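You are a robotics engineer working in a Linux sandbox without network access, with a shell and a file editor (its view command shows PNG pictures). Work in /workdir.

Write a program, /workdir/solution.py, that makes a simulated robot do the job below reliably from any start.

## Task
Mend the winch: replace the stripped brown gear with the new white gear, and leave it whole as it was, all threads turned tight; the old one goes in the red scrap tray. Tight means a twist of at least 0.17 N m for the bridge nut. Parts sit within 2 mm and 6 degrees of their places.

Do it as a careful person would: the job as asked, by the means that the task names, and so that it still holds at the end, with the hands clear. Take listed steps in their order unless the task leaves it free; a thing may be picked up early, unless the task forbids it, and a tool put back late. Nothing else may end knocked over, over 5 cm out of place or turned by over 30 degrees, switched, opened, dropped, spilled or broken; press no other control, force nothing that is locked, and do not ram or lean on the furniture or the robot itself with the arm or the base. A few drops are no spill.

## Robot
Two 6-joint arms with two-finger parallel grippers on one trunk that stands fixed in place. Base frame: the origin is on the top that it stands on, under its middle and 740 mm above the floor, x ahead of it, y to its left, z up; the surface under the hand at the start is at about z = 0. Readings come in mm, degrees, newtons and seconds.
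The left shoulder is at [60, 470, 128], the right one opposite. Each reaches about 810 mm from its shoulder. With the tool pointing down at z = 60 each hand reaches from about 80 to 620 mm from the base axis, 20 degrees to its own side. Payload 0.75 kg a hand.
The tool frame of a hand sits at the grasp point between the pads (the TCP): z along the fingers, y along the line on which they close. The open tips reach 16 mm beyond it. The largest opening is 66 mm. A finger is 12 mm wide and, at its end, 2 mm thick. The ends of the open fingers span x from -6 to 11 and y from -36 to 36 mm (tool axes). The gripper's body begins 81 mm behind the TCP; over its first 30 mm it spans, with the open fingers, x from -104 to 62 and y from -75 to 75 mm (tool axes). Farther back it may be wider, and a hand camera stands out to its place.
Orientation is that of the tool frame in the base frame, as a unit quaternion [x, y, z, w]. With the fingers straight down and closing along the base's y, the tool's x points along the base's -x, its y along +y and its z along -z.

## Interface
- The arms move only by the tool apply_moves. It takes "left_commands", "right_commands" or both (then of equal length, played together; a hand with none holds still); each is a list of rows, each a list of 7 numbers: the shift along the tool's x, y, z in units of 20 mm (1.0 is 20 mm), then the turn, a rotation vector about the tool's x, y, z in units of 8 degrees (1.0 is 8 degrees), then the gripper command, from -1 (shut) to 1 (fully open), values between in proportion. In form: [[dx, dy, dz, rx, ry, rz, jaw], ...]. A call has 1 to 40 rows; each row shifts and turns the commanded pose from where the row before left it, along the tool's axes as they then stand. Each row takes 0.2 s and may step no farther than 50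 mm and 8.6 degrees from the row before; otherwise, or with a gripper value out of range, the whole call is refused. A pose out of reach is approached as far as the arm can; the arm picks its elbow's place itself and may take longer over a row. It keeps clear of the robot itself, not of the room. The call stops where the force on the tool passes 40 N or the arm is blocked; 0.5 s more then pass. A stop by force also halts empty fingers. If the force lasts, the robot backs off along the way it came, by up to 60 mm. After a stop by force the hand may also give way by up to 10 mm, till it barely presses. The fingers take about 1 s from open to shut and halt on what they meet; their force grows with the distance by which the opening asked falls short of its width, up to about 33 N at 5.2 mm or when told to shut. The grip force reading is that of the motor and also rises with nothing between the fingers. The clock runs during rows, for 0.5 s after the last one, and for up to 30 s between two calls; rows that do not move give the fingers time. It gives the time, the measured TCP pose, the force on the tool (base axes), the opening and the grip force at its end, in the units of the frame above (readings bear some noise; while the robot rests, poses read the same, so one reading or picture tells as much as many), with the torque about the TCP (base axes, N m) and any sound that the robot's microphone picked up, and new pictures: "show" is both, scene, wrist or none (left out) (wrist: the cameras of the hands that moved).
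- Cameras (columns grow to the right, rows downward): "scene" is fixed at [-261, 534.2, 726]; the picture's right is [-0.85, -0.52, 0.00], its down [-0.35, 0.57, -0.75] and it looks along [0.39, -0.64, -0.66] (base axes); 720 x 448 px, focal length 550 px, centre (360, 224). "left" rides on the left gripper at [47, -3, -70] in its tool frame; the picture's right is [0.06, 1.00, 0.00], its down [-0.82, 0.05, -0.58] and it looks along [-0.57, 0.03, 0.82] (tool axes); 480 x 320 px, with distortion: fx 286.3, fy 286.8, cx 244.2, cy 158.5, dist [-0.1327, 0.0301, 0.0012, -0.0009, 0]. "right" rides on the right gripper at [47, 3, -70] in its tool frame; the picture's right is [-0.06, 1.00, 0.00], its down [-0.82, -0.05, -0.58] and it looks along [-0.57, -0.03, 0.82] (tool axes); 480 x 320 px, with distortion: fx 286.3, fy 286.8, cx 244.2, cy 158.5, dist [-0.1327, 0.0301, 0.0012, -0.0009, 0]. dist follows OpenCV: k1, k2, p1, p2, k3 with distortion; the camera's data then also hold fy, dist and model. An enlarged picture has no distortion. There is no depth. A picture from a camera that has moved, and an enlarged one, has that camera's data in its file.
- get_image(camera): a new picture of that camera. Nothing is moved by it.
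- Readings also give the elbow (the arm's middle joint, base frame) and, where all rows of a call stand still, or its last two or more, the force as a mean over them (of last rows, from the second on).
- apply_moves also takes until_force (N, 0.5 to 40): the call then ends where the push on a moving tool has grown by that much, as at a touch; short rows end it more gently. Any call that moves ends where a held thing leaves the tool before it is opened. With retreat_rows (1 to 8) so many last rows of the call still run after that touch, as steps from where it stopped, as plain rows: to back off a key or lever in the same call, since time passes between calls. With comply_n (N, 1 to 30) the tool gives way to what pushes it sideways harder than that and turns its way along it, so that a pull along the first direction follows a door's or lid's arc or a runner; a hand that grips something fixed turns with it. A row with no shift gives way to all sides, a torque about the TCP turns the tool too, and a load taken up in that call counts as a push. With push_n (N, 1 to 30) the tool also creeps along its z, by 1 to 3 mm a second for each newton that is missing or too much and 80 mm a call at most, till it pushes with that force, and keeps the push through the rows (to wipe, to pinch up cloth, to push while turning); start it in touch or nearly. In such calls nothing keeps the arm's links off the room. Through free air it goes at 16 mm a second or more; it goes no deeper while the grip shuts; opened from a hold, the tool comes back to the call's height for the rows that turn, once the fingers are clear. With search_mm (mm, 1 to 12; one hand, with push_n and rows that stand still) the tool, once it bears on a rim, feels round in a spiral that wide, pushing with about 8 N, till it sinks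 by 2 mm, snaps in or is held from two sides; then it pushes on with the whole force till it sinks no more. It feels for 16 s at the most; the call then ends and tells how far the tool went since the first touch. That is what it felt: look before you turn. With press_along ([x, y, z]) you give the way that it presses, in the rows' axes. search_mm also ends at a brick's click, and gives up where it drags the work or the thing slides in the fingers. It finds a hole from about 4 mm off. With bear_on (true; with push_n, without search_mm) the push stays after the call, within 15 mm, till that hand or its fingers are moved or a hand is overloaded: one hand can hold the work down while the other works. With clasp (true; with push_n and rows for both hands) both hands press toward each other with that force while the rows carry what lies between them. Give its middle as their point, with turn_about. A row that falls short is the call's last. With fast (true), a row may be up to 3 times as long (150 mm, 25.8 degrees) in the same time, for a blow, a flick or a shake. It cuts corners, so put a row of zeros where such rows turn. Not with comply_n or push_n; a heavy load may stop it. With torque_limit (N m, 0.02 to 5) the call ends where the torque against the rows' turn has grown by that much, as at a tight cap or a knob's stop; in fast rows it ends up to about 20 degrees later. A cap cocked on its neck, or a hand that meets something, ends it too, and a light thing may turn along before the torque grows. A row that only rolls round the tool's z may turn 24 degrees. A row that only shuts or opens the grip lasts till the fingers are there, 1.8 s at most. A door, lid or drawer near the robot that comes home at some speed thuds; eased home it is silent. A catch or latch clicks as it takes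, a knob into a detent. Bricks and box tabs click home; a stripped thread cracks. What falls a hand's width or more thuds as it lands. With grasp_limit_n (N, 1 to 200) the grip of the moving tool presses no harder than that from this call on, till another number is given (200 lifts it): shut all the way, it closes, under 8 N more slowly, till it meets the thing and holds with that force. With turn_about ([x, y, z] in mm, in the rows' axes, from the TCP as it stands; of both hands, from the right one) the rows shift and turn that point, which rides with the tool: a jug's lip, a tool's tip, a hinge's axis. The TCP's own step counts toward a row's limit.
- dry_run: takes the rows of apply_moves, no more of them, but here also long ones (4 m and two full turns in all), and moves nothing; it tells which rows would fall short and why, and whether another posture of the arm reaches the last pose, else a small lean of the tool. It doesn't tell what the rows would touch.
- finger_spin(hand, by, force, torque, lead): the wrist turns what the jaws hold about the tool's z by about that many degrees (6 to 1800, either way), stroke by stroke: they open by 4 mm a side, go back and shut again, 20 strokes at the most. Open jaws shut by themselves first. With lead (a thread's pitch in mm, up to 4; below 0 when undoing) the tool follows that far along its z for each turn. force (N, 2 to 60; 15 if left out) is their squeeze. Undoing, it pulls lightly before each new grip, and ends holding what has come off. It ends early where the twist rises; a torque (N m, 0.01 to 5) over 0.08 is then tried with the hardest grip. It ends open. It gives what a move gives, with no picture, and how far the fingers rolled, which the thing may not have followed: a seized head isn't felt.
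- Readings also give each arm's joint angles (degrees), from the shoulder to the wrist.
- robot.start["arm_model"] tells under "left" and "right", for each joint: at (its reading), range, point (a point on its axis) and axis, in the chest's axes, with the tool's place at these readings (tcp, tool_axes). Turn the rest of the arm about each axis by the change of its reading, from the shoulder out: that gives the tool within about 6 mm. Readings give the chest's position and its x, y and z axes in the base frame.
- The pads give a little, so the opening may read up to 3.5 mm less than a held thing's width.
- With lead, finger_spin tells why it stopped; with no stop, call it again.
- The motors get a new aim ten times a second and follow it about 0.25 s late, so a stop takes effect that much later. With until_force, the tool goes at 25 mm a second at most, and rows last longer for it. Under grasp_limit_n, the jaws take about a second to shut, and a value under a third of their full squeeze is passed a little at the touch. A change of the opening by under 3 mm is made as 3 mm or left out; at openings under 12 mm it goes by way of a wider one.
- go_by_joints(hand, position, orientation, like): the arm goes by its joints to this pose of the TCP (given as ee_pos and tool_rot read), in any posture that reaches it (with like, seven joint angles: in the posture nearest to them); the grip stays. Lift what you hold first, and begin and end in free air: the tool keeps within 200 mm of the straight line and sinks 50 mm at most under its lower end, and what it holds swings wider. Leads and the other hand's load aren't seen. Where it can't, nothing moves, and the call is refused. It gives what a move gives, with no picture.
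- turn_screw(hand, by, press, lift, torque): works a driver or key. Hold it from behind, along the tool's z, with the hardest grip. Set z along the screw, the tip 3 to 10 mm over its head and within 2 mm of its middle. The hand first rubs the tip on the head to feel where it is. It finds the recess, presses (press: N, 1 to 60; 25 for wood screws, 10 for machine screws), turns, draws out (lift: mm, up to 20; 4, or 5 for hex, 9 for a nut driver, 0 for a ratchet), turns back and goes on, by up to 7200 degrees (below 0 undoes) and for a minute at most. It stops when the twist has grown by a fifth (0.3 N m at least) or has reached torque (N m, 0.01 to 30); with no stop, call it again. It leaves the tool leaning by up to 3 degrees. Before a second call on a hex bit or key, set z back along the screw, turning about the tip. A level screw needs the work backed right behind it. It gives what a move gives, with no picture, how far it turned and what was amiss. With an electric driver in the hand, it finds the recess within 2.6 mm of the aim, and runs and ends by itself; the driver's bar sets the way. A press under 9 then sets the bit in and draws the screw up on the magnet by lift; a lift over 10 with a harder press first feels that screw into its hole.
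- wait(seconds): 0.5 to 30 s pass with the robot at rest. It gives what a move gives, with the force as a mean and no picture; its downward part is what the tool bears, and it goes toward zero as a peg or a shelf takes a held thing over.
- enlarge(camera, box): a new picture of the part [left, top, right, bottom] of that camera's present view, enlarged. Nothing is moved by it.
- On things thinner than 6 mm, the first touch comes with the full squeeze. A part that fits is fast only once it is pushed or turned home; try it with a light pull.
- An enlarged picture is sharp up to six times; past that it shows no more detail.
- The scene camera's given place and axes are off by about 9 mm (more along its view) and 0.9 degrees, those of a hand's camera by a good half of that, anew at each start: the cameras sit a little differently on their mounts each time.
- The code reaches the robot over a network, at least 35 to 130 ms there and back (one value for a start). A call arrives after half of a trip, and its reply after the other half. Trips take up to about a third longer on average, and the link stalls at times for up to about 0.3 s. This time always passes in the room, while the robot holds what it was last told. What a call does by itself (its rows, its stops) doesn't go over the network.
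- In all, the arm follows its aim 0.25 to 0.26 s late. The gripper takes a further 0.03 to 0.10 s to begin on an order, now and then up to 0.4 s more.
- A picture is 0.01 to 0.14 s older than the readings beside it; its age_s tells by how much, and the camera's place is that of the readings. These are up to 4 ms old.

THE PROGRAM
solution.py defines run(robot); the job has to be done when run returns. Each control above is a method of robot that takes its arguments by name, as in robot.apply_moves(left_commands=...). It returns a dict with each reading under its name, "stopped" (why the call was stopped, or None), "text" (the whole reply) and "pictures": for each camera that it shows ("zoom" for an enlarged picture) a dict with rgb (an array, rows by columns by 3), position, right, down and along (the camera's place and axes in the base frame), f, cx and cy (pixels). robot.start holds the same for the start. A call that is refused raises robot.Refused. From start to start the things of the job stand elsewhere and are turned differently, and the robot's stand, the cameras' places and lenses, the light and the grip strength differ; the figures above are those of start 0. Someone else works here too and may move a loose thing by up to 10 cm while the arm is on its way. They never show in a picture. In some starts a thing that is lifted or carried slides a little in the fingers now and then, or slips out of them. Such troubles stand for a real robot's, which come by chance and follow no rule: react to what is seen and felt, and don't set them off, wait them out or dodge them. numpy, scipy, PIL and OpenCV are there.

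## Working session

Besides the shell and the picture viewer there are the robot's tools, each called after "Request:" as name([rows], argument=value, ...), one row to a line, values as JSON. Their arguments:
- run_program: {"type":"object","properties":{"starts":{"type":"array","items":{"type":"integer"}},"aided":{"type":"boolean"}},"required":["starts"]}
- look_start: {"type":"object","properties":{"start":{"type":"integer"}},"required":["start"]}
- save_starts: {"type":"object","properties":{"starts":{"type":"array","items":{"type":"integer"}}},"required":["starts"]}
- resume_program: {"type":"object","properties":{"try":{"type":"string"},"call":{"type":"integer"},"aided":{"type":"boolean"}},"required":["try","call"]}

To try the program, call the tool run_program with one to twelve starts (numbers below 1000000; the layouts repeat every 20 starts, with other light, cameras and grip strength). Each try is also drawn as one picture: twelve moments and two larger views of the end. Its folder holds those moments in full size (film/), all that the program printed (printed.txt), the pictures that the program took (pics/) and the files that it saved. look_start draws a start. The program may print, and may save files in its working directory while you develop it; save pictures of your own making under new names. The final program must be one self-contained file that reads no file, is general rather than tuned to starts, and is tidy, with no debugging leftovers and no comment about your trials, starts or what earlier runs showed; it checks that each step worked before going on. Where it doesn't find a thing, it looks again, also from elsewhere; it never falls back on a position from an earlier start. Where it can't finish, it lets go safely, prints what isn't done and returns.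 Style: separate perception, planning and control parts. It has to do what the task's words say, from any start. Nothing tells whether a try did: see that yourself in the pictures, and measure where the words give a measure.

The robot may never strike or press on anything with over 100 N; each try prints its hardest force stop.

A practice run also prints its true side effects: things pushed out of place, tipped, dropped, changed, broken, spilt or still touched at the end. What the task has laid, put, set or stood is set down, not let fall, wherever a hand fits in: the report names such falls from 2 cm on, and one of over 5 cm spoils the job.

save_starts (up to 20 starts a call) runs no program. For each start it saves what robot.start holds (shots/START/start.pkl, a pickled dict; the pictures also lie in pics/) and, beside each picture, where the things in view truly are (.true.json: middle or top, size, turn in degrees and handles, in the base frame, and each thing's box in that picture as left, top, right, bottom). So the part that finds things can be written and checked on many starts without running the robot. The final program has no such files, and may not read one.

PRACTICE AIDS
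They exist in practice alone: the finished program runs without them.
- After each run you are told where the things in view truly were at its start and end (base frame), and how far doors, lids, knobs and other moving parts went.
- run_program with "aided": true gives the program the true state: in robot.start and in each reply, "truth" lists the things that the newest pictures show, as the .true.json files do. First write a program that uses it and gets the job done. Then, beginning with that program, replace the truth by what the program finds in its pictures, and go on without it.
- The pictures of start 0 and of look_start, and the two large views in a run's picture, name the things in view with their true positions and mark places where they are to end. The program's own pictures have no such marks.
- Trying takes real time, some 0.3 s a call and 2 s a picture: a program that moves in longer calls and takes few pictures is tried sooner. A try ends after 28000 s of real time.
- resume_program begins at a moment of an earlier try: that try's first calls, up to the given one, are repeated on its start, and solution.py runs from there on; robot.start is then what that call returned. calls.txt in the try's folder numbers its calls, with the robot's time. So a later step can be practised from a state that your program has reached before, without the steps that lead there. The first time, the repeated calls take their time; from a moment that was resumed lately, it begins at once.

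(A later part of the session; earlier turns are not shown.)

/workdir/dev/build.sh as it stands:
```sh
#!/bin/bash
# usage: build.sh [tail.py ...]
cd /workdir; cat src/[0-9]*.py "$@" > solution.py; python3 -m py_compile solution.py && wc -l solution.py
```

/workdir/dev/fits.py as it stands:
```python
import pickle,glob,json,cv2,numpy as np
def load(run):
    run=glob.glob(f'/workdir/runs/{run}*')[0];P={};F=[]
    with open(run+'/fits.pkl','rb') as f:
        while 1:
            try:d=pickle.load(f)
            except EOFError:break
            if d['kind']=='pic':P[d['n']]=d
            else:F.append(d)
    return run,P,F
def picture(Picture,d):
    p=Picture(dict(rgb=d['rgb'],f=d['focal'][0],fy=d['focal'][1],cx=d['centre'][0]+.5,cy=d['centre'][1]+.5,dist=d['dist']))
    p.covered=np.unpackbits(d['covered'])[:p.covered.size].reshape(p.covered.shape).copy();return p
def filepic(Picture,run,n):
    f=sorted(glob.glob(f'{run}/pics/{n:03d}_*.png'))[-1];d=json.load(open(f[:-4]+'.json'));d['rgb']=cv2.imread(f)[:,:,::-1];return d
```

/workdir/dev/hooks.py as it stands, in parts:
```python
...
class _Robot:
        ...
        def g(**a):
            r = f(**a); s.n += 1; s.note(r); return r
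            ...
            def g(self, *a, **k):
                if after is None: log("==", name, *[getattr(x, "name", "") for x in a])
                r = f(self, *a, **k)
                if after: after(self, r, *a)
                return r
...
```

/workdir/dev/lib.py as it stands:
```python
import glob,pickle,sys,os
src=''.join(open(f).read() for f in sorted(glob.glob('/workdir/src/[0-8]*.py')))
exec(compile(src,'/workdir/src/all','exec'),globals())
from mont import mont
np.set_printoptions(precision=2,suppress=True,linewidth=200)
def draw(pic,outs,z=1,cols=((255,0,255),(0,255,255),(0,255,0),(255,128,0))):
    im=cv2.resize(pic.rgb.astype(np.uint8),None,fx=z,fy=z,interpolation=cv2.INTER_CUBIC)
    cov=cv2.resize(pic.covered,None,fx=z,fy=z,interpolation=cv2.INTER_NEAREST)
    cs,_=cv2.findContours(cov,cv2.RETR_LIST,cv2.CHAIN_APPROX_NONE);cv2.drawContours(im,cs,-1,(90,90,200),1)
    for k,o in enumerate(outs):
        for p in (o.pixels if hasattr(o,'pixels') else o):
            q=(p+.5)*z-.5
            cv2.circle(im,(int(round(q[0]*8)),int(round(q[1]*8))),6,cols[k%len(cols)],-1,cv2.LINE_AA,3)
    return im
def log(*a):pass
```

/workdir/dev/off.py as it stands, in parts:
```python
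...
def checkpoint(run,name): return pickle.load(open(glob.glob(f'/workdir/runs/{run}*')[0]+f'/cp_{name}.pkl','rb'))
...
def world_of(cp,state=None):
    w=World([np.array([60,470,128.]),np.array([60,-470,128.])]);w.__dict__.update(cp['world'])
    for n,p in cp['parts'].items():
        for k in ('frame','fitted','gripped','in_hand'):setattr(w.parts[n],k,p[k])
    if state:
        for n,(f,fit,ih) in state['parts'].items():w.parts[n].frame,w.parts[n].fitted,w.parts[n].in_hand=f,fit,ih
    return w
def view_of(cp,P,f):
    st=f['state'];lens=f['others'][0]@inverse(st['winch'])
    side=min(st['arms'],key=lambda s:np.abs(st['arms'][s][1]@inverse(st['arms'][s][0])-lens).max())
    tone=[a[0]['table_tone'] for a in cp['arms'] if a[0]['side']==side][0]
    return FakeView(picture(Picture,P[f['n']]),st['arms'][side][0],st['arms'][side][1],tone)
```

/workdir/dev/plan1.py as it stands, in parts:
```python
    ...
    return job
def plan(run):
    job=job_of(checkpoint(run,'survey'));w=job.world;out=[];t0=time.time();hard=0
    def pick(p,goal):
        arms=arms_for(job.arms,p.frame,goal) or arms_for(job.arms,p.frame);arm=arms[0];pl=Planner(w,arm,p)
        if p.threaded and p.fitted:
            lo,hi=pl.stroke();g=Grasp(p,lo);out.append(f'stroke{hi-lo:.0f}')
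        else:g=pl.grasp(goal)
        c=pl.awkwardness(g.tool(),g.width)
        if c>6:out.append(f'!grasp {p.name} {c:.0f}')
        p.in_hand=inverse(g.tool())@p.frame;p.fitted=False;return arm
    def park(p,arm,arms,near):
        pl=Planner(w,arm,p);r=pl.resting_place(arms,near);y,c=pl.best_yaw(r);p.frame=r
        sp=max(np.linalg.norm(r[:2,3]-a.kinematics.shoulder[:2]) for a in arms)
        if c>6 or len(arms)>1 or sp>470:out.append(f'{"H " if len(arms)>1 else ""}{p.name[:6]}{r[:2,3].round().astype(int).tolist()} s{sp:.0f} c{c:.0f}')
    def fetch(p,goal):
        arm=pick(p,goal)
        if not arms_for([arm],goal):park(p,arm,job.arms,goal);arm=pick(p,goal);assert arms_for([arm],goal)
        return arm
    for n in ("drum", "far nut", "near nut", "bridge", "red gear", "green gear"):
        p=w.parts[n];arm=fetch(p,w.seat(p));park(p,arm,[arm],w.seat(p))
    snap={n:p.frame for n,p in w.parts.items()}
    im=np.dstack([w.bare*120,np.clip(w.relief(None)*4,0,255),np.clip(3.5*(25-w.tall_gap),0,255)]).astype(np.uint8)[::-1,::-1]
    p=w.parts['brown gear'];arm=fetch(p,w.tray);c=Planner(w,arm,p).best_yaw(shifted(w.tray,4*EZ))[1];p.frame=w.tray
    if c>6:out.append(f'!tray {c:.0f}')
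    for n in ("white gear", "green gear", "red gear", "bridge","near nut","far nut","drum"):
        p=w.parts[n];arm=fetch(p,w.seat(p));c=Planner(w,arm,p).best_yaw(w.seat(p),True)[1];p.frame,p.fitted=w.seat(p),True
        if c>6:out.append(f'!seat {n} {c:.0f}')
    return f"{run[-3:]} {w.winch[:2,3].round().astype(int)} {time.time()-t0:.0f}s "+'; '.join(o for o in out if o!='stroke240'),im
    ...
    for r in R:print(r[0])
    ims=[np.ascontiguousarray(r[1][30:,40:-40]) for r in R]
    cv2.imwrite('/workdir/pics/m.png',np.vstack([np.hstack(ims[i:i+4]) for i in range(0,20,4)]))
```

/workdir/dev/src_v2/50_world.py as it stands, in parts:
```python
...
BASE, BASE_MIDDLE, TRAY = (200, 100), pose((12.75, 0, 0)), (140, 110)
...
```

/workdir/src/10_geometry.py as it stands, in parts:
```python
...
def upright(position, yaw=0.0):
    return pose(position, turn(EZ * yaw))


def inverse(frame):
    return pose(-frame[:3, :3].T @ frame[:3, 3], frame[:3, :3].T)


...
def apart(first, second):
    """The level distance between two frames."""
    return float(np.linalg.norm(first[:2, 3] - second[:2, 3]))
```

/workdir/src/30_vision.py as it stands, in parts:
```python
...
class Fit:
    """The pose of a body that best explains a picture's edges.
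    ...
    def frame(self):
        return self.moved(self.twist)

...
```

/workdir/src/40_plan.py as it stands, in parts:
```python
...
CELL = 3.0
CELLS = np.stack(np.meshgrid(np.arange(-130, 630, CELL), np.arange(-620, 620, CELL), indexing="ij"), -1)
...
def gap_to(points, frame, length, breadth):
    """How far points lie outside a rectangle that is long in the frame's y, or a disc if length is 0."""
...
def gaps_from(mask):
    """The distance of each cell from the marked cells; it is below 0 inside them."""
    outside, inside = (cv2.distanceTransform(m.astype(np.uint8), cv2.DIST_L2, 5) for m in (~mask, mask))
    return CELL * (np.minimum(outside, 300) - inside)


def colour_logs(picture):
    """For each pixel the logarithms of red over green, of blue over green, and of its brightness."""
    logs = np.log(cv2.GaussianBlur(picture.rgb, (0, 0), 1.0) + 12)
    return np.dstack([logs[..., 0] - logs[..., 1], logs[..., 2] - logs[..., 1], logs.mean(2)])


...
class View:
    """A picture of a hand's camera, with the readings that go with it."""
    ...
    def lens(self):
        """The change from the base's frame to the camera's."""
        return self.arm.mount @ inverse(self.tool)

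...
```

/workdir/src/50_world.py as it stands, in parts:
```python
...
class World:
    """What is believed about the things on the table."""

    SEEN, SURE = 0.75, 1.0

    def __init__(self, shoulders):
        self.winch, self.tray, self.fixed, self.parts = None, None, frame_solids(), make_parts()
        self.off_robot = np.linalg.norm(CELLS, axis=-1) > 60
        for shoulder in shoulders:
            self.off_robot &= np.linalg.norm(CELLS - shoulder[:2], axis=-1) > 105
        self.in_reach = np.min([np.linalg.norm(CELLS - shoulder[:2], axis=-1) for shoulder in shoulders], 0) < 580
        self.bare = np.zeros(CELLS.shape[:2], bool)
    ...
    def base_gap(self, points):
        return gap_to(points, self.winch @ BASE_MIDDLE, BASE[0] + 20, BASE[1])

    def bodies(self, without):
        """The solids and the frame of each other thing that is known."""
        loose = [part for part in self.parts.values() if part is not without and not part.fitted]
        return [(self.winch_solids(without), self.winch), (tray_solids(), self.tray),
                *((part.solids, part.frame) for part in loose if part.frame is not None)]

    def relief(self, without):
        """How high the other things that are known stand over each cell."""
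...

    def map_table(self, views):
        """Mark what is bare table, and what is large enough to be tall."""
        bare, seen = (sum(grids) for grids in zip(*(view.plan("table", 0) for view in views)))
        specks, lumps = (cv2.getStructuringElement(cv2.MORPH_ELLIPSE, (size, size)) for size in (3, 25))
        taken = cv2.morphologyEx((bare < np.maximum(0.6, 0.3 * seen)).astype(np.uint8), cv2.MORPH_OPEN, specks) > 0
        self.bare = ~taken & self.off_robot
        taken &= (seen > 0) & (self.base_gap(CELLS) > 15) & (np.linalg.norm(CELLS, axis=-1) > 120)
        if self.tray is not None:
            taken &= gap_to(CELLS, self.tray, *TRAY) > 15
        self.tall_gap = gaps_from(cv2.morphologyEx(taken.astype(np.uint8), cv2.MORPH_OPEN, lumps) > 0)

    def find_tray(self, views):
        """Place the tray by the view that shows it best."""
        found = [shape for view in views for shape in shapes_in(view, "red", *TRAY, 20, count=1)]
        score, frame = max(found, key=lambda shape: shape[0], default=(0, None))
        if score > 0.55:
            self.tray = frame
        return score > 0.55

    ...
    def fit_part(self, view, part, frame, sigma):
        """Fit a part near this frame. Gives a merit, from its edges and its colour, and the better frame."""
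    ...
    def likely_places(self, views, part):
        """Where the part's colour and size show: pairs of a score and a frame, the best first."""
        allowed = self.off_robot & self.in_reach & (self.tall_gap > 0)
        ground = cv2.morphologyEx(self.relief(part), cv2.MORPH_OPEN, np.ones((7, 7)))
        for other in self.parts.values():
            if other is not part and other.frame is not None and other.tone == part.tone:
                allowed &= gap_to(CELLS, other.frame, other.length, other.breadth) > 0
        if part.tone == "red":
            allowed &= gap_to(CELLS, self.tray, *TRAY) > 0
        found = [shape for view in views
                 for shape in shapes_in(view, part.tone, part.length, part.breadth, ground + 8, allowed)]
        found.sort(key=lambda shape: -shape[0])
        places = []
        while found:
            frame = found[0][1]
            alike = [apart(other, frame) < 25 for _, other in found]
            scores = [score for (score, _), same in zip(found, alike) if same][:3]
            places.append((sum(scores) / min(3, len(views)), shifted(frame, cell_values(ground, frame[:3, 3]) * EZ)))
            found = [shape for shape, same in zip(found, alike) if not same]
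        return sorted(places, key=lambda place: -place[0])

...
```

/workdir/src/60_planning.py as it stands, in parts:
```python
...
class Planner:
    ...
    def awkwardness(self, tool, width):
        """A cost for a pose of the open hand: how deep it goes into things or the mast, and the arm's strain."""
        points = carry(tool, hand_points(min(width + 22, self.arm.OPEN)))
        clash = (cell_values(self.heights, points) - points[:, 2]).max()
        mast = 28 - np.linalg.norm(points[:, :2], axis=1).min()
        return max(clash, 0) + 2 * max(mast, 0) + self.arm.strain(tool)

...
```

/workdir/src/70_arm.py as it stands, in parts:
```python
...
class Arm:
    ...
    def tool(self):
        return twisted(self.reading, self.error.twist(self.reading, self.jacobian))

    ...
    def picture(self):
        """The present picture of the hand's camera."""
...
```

View /workdir/pics/m.png

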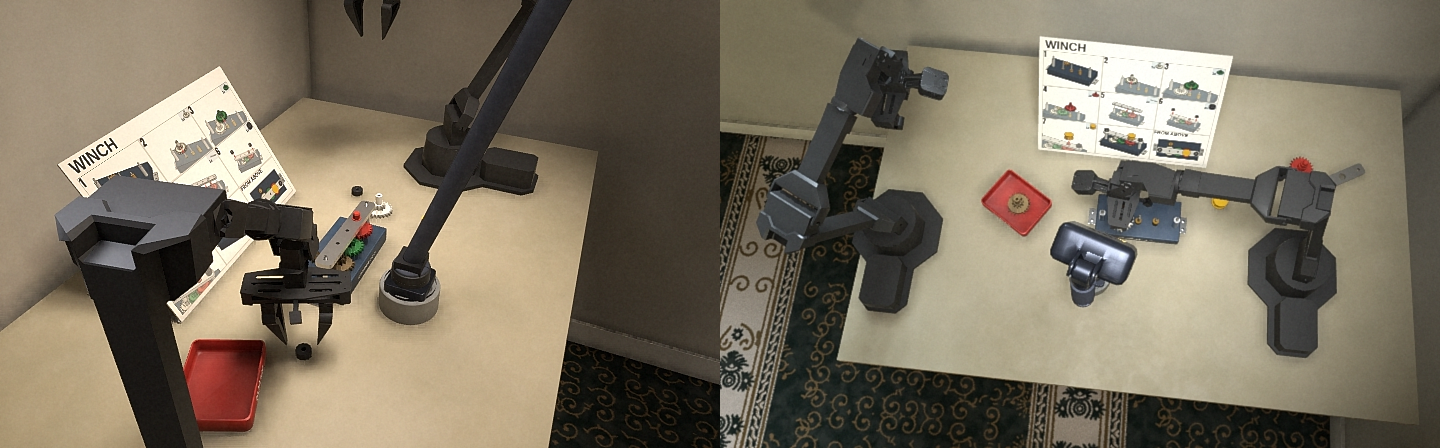

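```bash
cd /workdir; python3 - <<'E'
def sub(path, old, new):
    s=open(path).read(); assert s.count(old)==1,(path,old[:50],s.count(old)); open(path,'w').write(s.replace(old,new))
sub('src/60_planning.py','mast = 28 -','mast = 22 -')
w='src/50_world.py'
s=open(w).read()
a=s.index('    def map_table'); b=s.index('    def find_tray')
s=s[:a]+'''    def map_table(self, views):
        """Mark what is bare table, and what is large enough to be tall."""
        bare, seen = (sum(grids) for grids in zip(*(view.plan("table", 0) for view in views)))
        taken = opened(bare < np.maximum(0.6, 0.3 * seen), 9)
        self.bare = ~taken & self.off_robot
        taken &= (seen > 0) & (self.base_gap(CELLS) > 25) & (gap_to(CELLS, self.tray, *TRAY) > 25)
        _, labels, sizes, _ = cv2.connectedComponentsWithStats(np.uint8(taken & (np.linalg.norm(CELLS, axis=-1) > 120)))
        large = (labels > 0) & (sizes[labels, cv2.CC_STAT_AREA] * CELL ** 2 > 9000)
        self.tall_gap = gaps_from(opened(~opened(~large, 45), 45))

'''+s[b:]
s=s.replace('ground = cv2.morphologyEx(self.relief(part), cv2.MORPH_OPEN, np.ones((7, 7)))','ground = opened(self.relief(part), 21)')
open(w,'w').write(s)
sub('src/40_plan.py','''def colour_logs''','''def opened(grid, size):
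    """The grid without the peaks or marks that are narrower than size."""
    disc = cv2.getStructuringElement(cv2.MORPH_ELLIPSE, (int(size / CELL),) * 2)
    return cv2.morphologyEx(np.float32(grid), cv2.MORPH_OPEN, disc).astype(grid.dtype)


def colour_logs''')
s=open('dev/plan1.py').read()
s=s.replace("w=job.world;out=[]","w=job.world;w.map_table(survey_views(run,job));out=[]")
s=s.replace("def plan(run):",'''def survey_views(run,job):
    V=[]
    for d in pickle.load(open(f'/workdir/runs/{run}/views.pkl','rb')):
        v=View.__new__(View);v.arm=[a for a in job.arms if a.side==d['side']][0];v.picture=picture(Picture,d);v.reading,v.jacobian,v.held,v.classes=d['reading'],d['jacobian'],[],None;V.append(v)
    return V
def plan(run):''').replace("Pool(4)","Pool(2)").replace("[30:,40:-40]","[:-30,40:-40]")
s=s.replace("cv2.imwrite('/workdir/pics/m.png',np.vstack([np.hstack(ims[i:i+4]) for i in range(0,20,4)]))","cv2.imwrite('/workdir/pics/m.png',cv2.resize(np.vstack([np.hstack(ims[i:i+4]) for i in range(0,20,4)]),None,fx=.8,fy=.8,interpolation=cv2.INTER_AREA))")
open('dev/plan1.py','w').write(s)
E
time python3 dev/plan1.py
```

```text
100 [136 -59] 4s stroke160
101 [ 190 -101] 5s H brown [137, 64] s540 c0
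102 [191  -2] 4s 
103 [236 -51] 4s 
104 [290 -99] 5s H brown [188, 1] s488 c0
105 [336 -51] 5s H brown [224, 1] s499 c0
106 [143 -95] 4s stroke200
107 [287 -51] 4s 
108 [ 235 -103] 4s H brown [149, 1] s479 c0; !grasp white gear 20
109 [191 -57] 4s 
110 [ 289 -101] 4s H brown [188, 1] s488 c0
111 [ 240 -103] 4s H brown [149, 31] s509 c0
112 [189 -96] 4s H brown [143, 46] s523 c0
113 [338 -52] 4s H brown [188, 1] s488 c0
114 [286 -49] 4s 
115 [137 -51] 3s stroke160
116 [140 -56] 4s stroke200
117 [235 -49] 4s 
118 [237 -52] 4s 
119 [239   4] 3s 
real	0m45.922s
user	1m23.329s
sys	0m0.371s
```

View /workdir/pics/m.png

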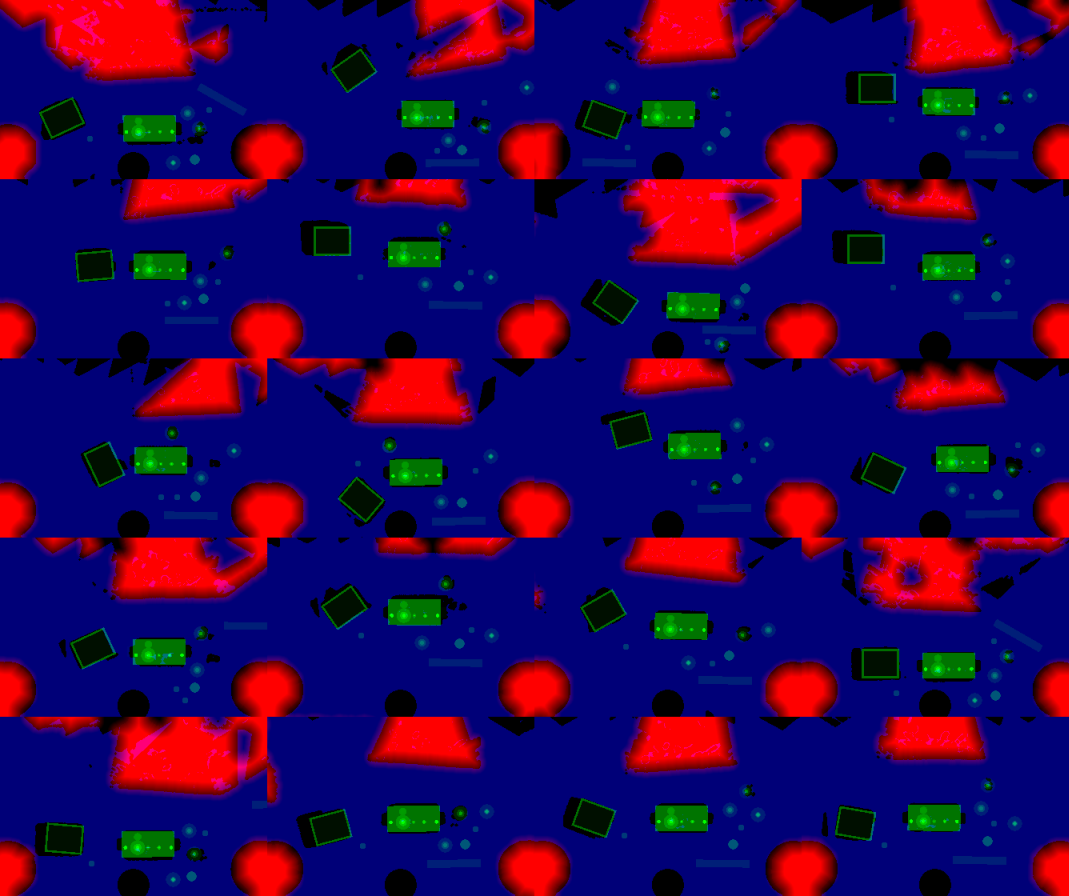

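```bash
cd /workdir; cat > dev/merit1.py <<'E'
import sys;sys.path.insert(0,'/workdir/dev')
from off import *
def one(r):
    R=[]
    run,P,F=load(r);cp=checkpoint(r,'survey')
    for f in F:
        if f['who']!='fit_part':continue
        w=world_of(cp,f['state']);v=view_of(cp,P,f);g=inverse(v.lens)@f['guess']
        c=[p for p in w.parts.values() if p.frame is not None and apart(p.frame,g)<1e-3 and abs(p.frame[2,3]-g[2,3])<3.1]
        if not c:continue
        p=c[0];m,fr=w.fit_part(v,p,g,f['sigma']);ev=0
        if p.length:
            oth=[(s,v.lens@q) for s,q in w.bodies(p)]
            a,b=[Fit(v.picture,p.solids,G,G,f['sigma'],oth) for G in (v.lens@g,v.lens@g@upright((0,0,0),180))];ev=a.evidence-b.evidence
        R.append((r[-3:],f['n'],p.name,fr[2,3]>20,m,f['support'],ev,v.tool[2,3]))
    return R
if __name__=='__main__':
    from multiprocessing import Pool
    R=sum(Pool(2).map(one,[r.split('/')[-1] for r in sorted(glob.glob('/workdir/runs/028*'))+glob.glob('/workdir/runs/027*')+glob.glob('/workdir/runs/026_start10[0-6]')]),[])
    for name in sorted({x[2] for x in R}):
        for fitted in (False,True):
            X=[x for x in R if x[2]==name and x[3]==fitted]
            if X:print(name,fitted,len(X),'merit',np.percentile([x[4] for x in X],[5,20,50]),[(x[0],x[1],round(x[4],2),round(x[5],2)) for x in sorted(X,key=lambda x:x[4])[:3]])
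    for lo,hi in((0,50),(50,100),(100,200)):print(lo,sorted(int(x[6]) for x in R if x[2]=='bridge' and lo<x[7]<hi))
E
time python3 dev/merit1.py
```

```text
multiprocessing.pool.RemoteTraceback: 
"""
Traceback (most recent call last):
  File "/workdir/dev/merit1.py", line 5, in one
    run,P,F=load(r);cp=checkpoint(r,'survey')
            ~~~~^^^
  File "/workdir/dev/fits.py", line 4, in load
    with open(run+'/fits.pkl','rb') as f:
         ~~~~^^^^^^^^^^^^^^^^^^^^^^
FileNotFoundError: [Errno 2] No such file or directory: '/workdir/runs/027_start113/fits.pkl'
"""

The above exception was the direct cause of the following exception:

Traceback (most recent call last):
  File "/workdir/dev/merit1.py", line 19, in <module>
    R=sum(Pool(2).map(one,[r.split('/')[-1] for r in sorted(glob.glob('/workdir/runs/028*'))+glob.glob('/workdir/runs/027*')+glob.glob('/workdir/runs/026_start10[0-6]')]),[])
          ~~~~~~~~~~~^^^^^^^^^^^^^^^^^^^^^^^^^^^^^^^^^^^^^^^^^^^^^^^^^^^^^^^^^^^^^^^^^^^^^^^^^^^^^^^^^^^^^^^^^^^^^^^^^^^^^^^^^^^^^^^^^^^^^^^^^^^^^^^^^^^^^^^^^^^^^^^^^^^^^
FileNotFoundError: [Errno 2] No such file or directory: '/workdir/runs/027_start113/fits.pkl'

real	1m23.068s
user	2m42.741s
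sys	0m1.855s
```

```bash
cd /workdir; sed -i "s#+glob.glob('/workdir/runs/027\*')##" dev/merit1.py; time OMP_NUM_THREADS=1 OPENBLAS_NUM_THREADS=1 python3 dev/merit1.py 2>&1 | tail -22
```

```text
bridge False 80 merit [1.2  1.27 1.32] [('100', 94, np.float32(1.16), 1.0), ('120', 99, np.float32(1.16), 1.0), ('112', 93, np.float32(1.16), 1.0)]
bridge True 16 merit [1.16 1.19 1.22] [('103', 99, np.float32(1.1), 0.96), ('123', 106, np.float32(1.18), 0.98), ('116', 103, np.float32(1.19), 0.98)]
brown gear False 54 merit [0.79 0.96 1.16] [('113', 53, np.float32(0.72), 0.42), ('113', 56, np.float32(0.74), 0.43), ('106', 52, np.float32(0.76), 0.47)]
drum False 74 merit [1.18 1.22 1.26] [('117', 137, 1.17, 0.85), ('104', 125, 1.17, 0.85), ('103', 119, 1.18, 0.86)]
drum True 16 merit [1.22 1.23 1.25] [('103', 124, 1.22, 0.91), ('102', 129, 1.22, 0.92), ('104', 132, 1.22, 0.95)]
far nut False 81 merit [1.1  1.15 1.19] [('120', 121, 1.05, 0.73), ('122', 132, 1.06, 0.74), ('116', 117, 1.08, 0.76)]
far nut True 16 merit [0.79 0.83 0.85] [('123', 147, np.float32(0.79), 0.74), ('105', 141, np.float32(0.79), 0.77), ('116', 127, np.float32(0.82), 0.72)]
green gear False 75 merit [1.12 1.17 1.2 ] [('106', 72, np.float32(0.03), 0.03), ('100', 68, 0.95, 0.63), ('103', 63, 0.98, 0.66)]
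green gear True 16 merit [1.12 1.15 1.18] [('103', 75, 1.11, 0.79), ('116', 75, 1.12, 0.8), ('120', 85, 1.15, 0.83)]
near nut False 78 merit [1.07 1.13 1.19] [('112', 106, 0.99, 0.67), ('112', 105, np.float32(1.04), 0.72), ('100', 125, 1.05, 0.73)]
near nut True 16 merit [0.8  0.84 1.02] [('112', 116, np.float32(0.79), 0.79), ('100', 132, np.float32(0.81), 0.79), ('115', 103, np.float32(0.81), 0.82)]
red gear False 150 merit [0.   0.11 0.73] [('116', 78, np.float32(0.0), 0.0), ('101', 38, np.float32(0.0), 0.0), ('101', 48, np.float32(0.0), 0.0)]
red gear True 16 merit [1.11 1.14 1.17] [('103', 84, 1.11, 0.79), ('116', 94, 1.11, 0.79), ('117', 90, 1.14, 0.82)]
white gear False 78 merit [0.6  1.11 1.2 ] [('122', 57, np.float32(0.08), 0.08), ('105', 71, np.float32(0.47), 0.32), ('118', 9, np.float32(0.47), 0.31)]
white gear True 16 merit [1.03 1.07 1.1 ] [('103', 62, np.float32(1.02), 0.84), ('112', 70, np.float32(1.03), 0.83), ('119', 70, np.float32(1.05), 0.86)]
0 [37, 38, 39, 39, 42, 42, 43, 44, 44, 44, 44, 45, 46, 46, 46, 47, 47, 48, 48, 48, 50, 52, 52, 52, 52, 53, 54, 54, 54, 54, 55, 55, 55, 56, 58, 60, 62, 62, 63, 64, 66, 67, 68, 69, 70]
50 [34, 39, 39, 39, 39, 39, 42, 42, 44, 45, 47, 48, 48, 49, 50, 58, 64]
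100 [22, 32, 37, 38, 39, 39, 39, 39, 39, 39, 39, 39, 39, 39, 39, 39, 39, 39, 39, 39, 39, 39, 39, 40, 41, 41, 41, 43, 43, 43, 43, 44, 45, 50]
real	0m38.676s
user	1m12.136s
sys	0m2.009s
```

```bash
cd /workdir; sed -i 's/SEEN, SURE = 0.75, 1.0/SEEN, SURE = 0.68, 1.0/' src/50_world.py; dev/build.sh dev/hooks.py
```

```text
1985 solution.py
```

Request:
run_program(starts=[112,113,121,106], aided=true)

```text
start 112: the program ran to its end; ended at 992 s after 458 calls; force stops 0; side effects: none; picture: runs/029_start112/film.png
truly, at the start (base frame, mm): white gear middle [265.0, -256.0, 20.0], turned 117.0 degrees; green gear middle [185.0, -100.0, 56.0], turned -90.0 degrees; red gear middle [185.0, -140.0, 72.0], turned -90.0 degrees; bearing bridge middle [185.0, -100.0, 76.0], turned -90.0 degrees; winch drum middle [185.0, -140.0, 92.0], turned -90.0 degrees; bridge nut middle [185.0, -14.0, 87.0], turned -90.0 degrees; bridge nut middle [185.0, -186.0, 87.0], turned -90.0 degrees; stripped brown gear middle [185.0, -60.0, 51.0], turned -90.0 degrees; scrap tray top [208.0, 156.0, 4.0], turned -66.0 degrees; leaflet middle [486.0, -111.0, 133.0], turned -89.0 degrees
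truly, at the end (base frame, mm): white gear middle [185.0, -60.0, 51.0], turned 157.0 degrees; green gear middle [185.0, -100.0, 56.0], turned -91.0 degrees; red gear middle [185.0, -140.0, 72.0], turned -90.0 degrees; bearing bridge middle [185.0, -100.0, 76.0], turned -90.0 degrees; winch drum middle [185.0, -141.0, 92.0], turned -90.0 degrees; bridge nut middle [185.0, -14.0, 88.0], turned 141.0 degrees; bridge nut middle [185.0, -186.0, 88.0], turned 121.0 degrees; stripped brown gear middle [207.0, 150.0, 24.0], turned -64.0 degrees; scrap tray top [208.0, 156.0, 4.0], turned -66.0 degrees; red scrap tray middle [208.0, 156.0, 14.0], turned -66.0 degrees; leaflet middle [486.0, -111.0, 133.0], turned -89.0 degrees
The winch is mended.

start 113: the program ran to its end; ended at 1266 s after 576 calls; force stops 0; side effects: none; picture: runs/029_start113/film.png
truly, at the start (base frame, mm): white gear middle [452.0, -165.0, 20.0], turned -132.0 degrees; green gear middle [335.0, -50.0, 56.0], turned -90.0 degrees; red gear middle [335.0, -90.0, 72.0], turned -90.0 degrees; bearing bridge middle [335.0, -50.0, 76.0], turned -90.0 degrees; winch drum middle [335.0, -90.0, 92.0], turned -90.0 degrees; bridge nut middle [335.0, 36.0, 87.0], turned -90.0 degrees; bridge nut middle [335.0, -136.0, 87.0], turned -90.0 degrees; stripped brown gear middle [335.0, -10.0, 51.0], turned -90.0 degrees; scrap tray top [366.0, 213.0, 4.0], turned -54.0 degrees; red scrap tray middle [366.0, 213.0, 14.0], turned -54.0 degrees; leaflet middle [652.0, -124.0, 133.0], turned -91.0 degrees
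truly, at the end (base frame, mm): white gear middle [335.0, -10.0, 51.0], turned -76.0 degrees; green gear middle [335.0, -50.0, 56.0], turned -77.0 degrees; red gear middle [335.0, -90.0, 72.0], turned -77.0 degrees; bearing bridge middle [335.0, -50.0, 76.0], turned -90.0 degrees; winch drum middle [335.0, -90.0, 92.0], turned -73.0 degrees; bridge nut middle [335.0, 36.0, 88.0], turned 139.0 degrees; bridge nut middle [335.0, -136.0, 88.0], turned 34.0 degrees; stripped brown gear middle [367.0, 212.0, 24.0], turned -78.0 degrees; scrap tray top [366.0, 213.0, 4.0], turned -54.0 degrees; red scrap tray middle [366.0, 213.0, 14.0], turned -54.0 degrees
Setback: the white gear is not seen where it should be
Setback: the far nut does not take its thread
Setback: the far nut has tipped in the fingers
The winch is mended.

start 121: the program ran to its end; ended at 48 s after 13 calls; force stops 0; side effects: none; picture: runs/029_start121/film.png
truly, at the start (base frame, mm): white gear middle [150.0, -312.0, 20.0], turned -54.0 degrees; green gear middle [185.0, -100.0, 56.0], turned -90.0 degrees; red gear middle [185.0, -140.0, 72.0], turned -90.0 degrees; bearing bridge middle [185.0, -100.0, 76.0], turned -90.0 degrees; winch drum middle [185.0, -140.0, 92.0], turned -90.0 degrees; bridge nut middle [185.0, -14.0, 87.0], turned -90.0 degrees; bridge nut middle [185.0, -186.0, 87.0], turned -90.0 degrees; stripped brown gear middle [185.0, -60.0, 51.0], turned -90.0 degrees; scrap tray top [360.0, 175.0, 4.0], turned -55.0 degrees; leaflet middle [453.0, -182.0, 133.0], turned -80.0 degrees; red scrap tray middle [360.0, 175.0, 14.0], turned -55.0 degrees
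truly, at the end (base frame, mm): white gear middle [150.0, -312.0, 20.0], turned -54.0 degrees; green gear middle [185.0, -100.0, 56.0], turned -90.0 degrees; red gear middle [185.0, -140.0, 72.0], turned -90.0 degrees; bearing bridge middle [185.0, -100.0, 76.0], turned -90.0 degrees; winch drum middle [185.0, -140.0, 92.0], turned -90.0 degrees; bridge nut middle [185.0, -14.0, 87.0], turned -90.0 degrees; bridge nut middle [185.0, -186.0, 87.0], turned -90.0 degrees; stripped brown gear middle [185.0, -60.0, 51.0], turned -90.0 degrees; scrap tray top [360.0, 175.0, 4.0], turned -55.0 degrees; leaflet middle [453.0, -182.0, 133.0], turned -80.0 degrees; red scrap tray middle [360.0, 175.0, 14.0], turned -55.0 degrees
CRASH ValueError('operands could not be broadcast together with shapes (301,) (3,) ')

start 106: the program ran to its end; ended at 1235 s after 545 calls; force stops 0; side effects: none; picture: runs/029_start106/film.png
truly, at the start (base frame, mm): white gear middle [1.0, -214.0, 20.0], turned 123.0 degrees; green gear middle [135.0, -100.0, 56.0], turned -90.0 degrees; red gear middle [135.0, -140.0, 72.0], turned -90.0 degrees; bearing bridge middle [135.0, -100.0, 76.0], turned -90.0 degrees; winch drum middle [135.0, -140.0, 92.0], turned -90.0 degrees; bridge nut middle [135.0, -14.0, 87.0], turned -90.0 degrees; bridge nut middle [135.0, -186.0, 87.0], turned -90.0 degrees; stripped brown gear middle [135.0, -60.0, 51.0], turned -90.0 degrees; scrap tray top [157.0, 195.0, 4.0], turned -122.0 degrees; leaflet middle [401.0, -49.0, 133.0], turned -91.0 degrees; red scrap tray middle [157.0, 195.0, 14.0], turned -122.0 degrees
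truly, at the end (base frame, mm): white gear middle [135.0, -60.0, 51.0], turned 108.0 degrees; green gear middle [135.0, -100.0, 56.0], turned -101.0 degrees; red gear middle [135.0, -140.0, 72.0], turned -104.0 degrees; bearing bridge middle [135.0, -101.0, 76.0], turned -90.0 degrees; winch drum middle [135.0, -140.0, 92.0], turned -108.0 degrees; bridge nut middle [135.0, -14.0, 88.0], turned -36.0 degrees; bridge nut middle [135.0, -186.0, 88.0], turned 131.0 degrees; stripped brown gear middle [156.0, 192.0, 24.0], turned -66.0 degrees; scrap tray top [157.0, 195.0, 4.0], turned -122.0 degrees; red scrap tray middle [157.0, 195.0, 14.0], turned -122.0 degrees
Setback: the red gear has tipped in the fingers
Setback: the near nut does not take its thread
The winch is mended.
```

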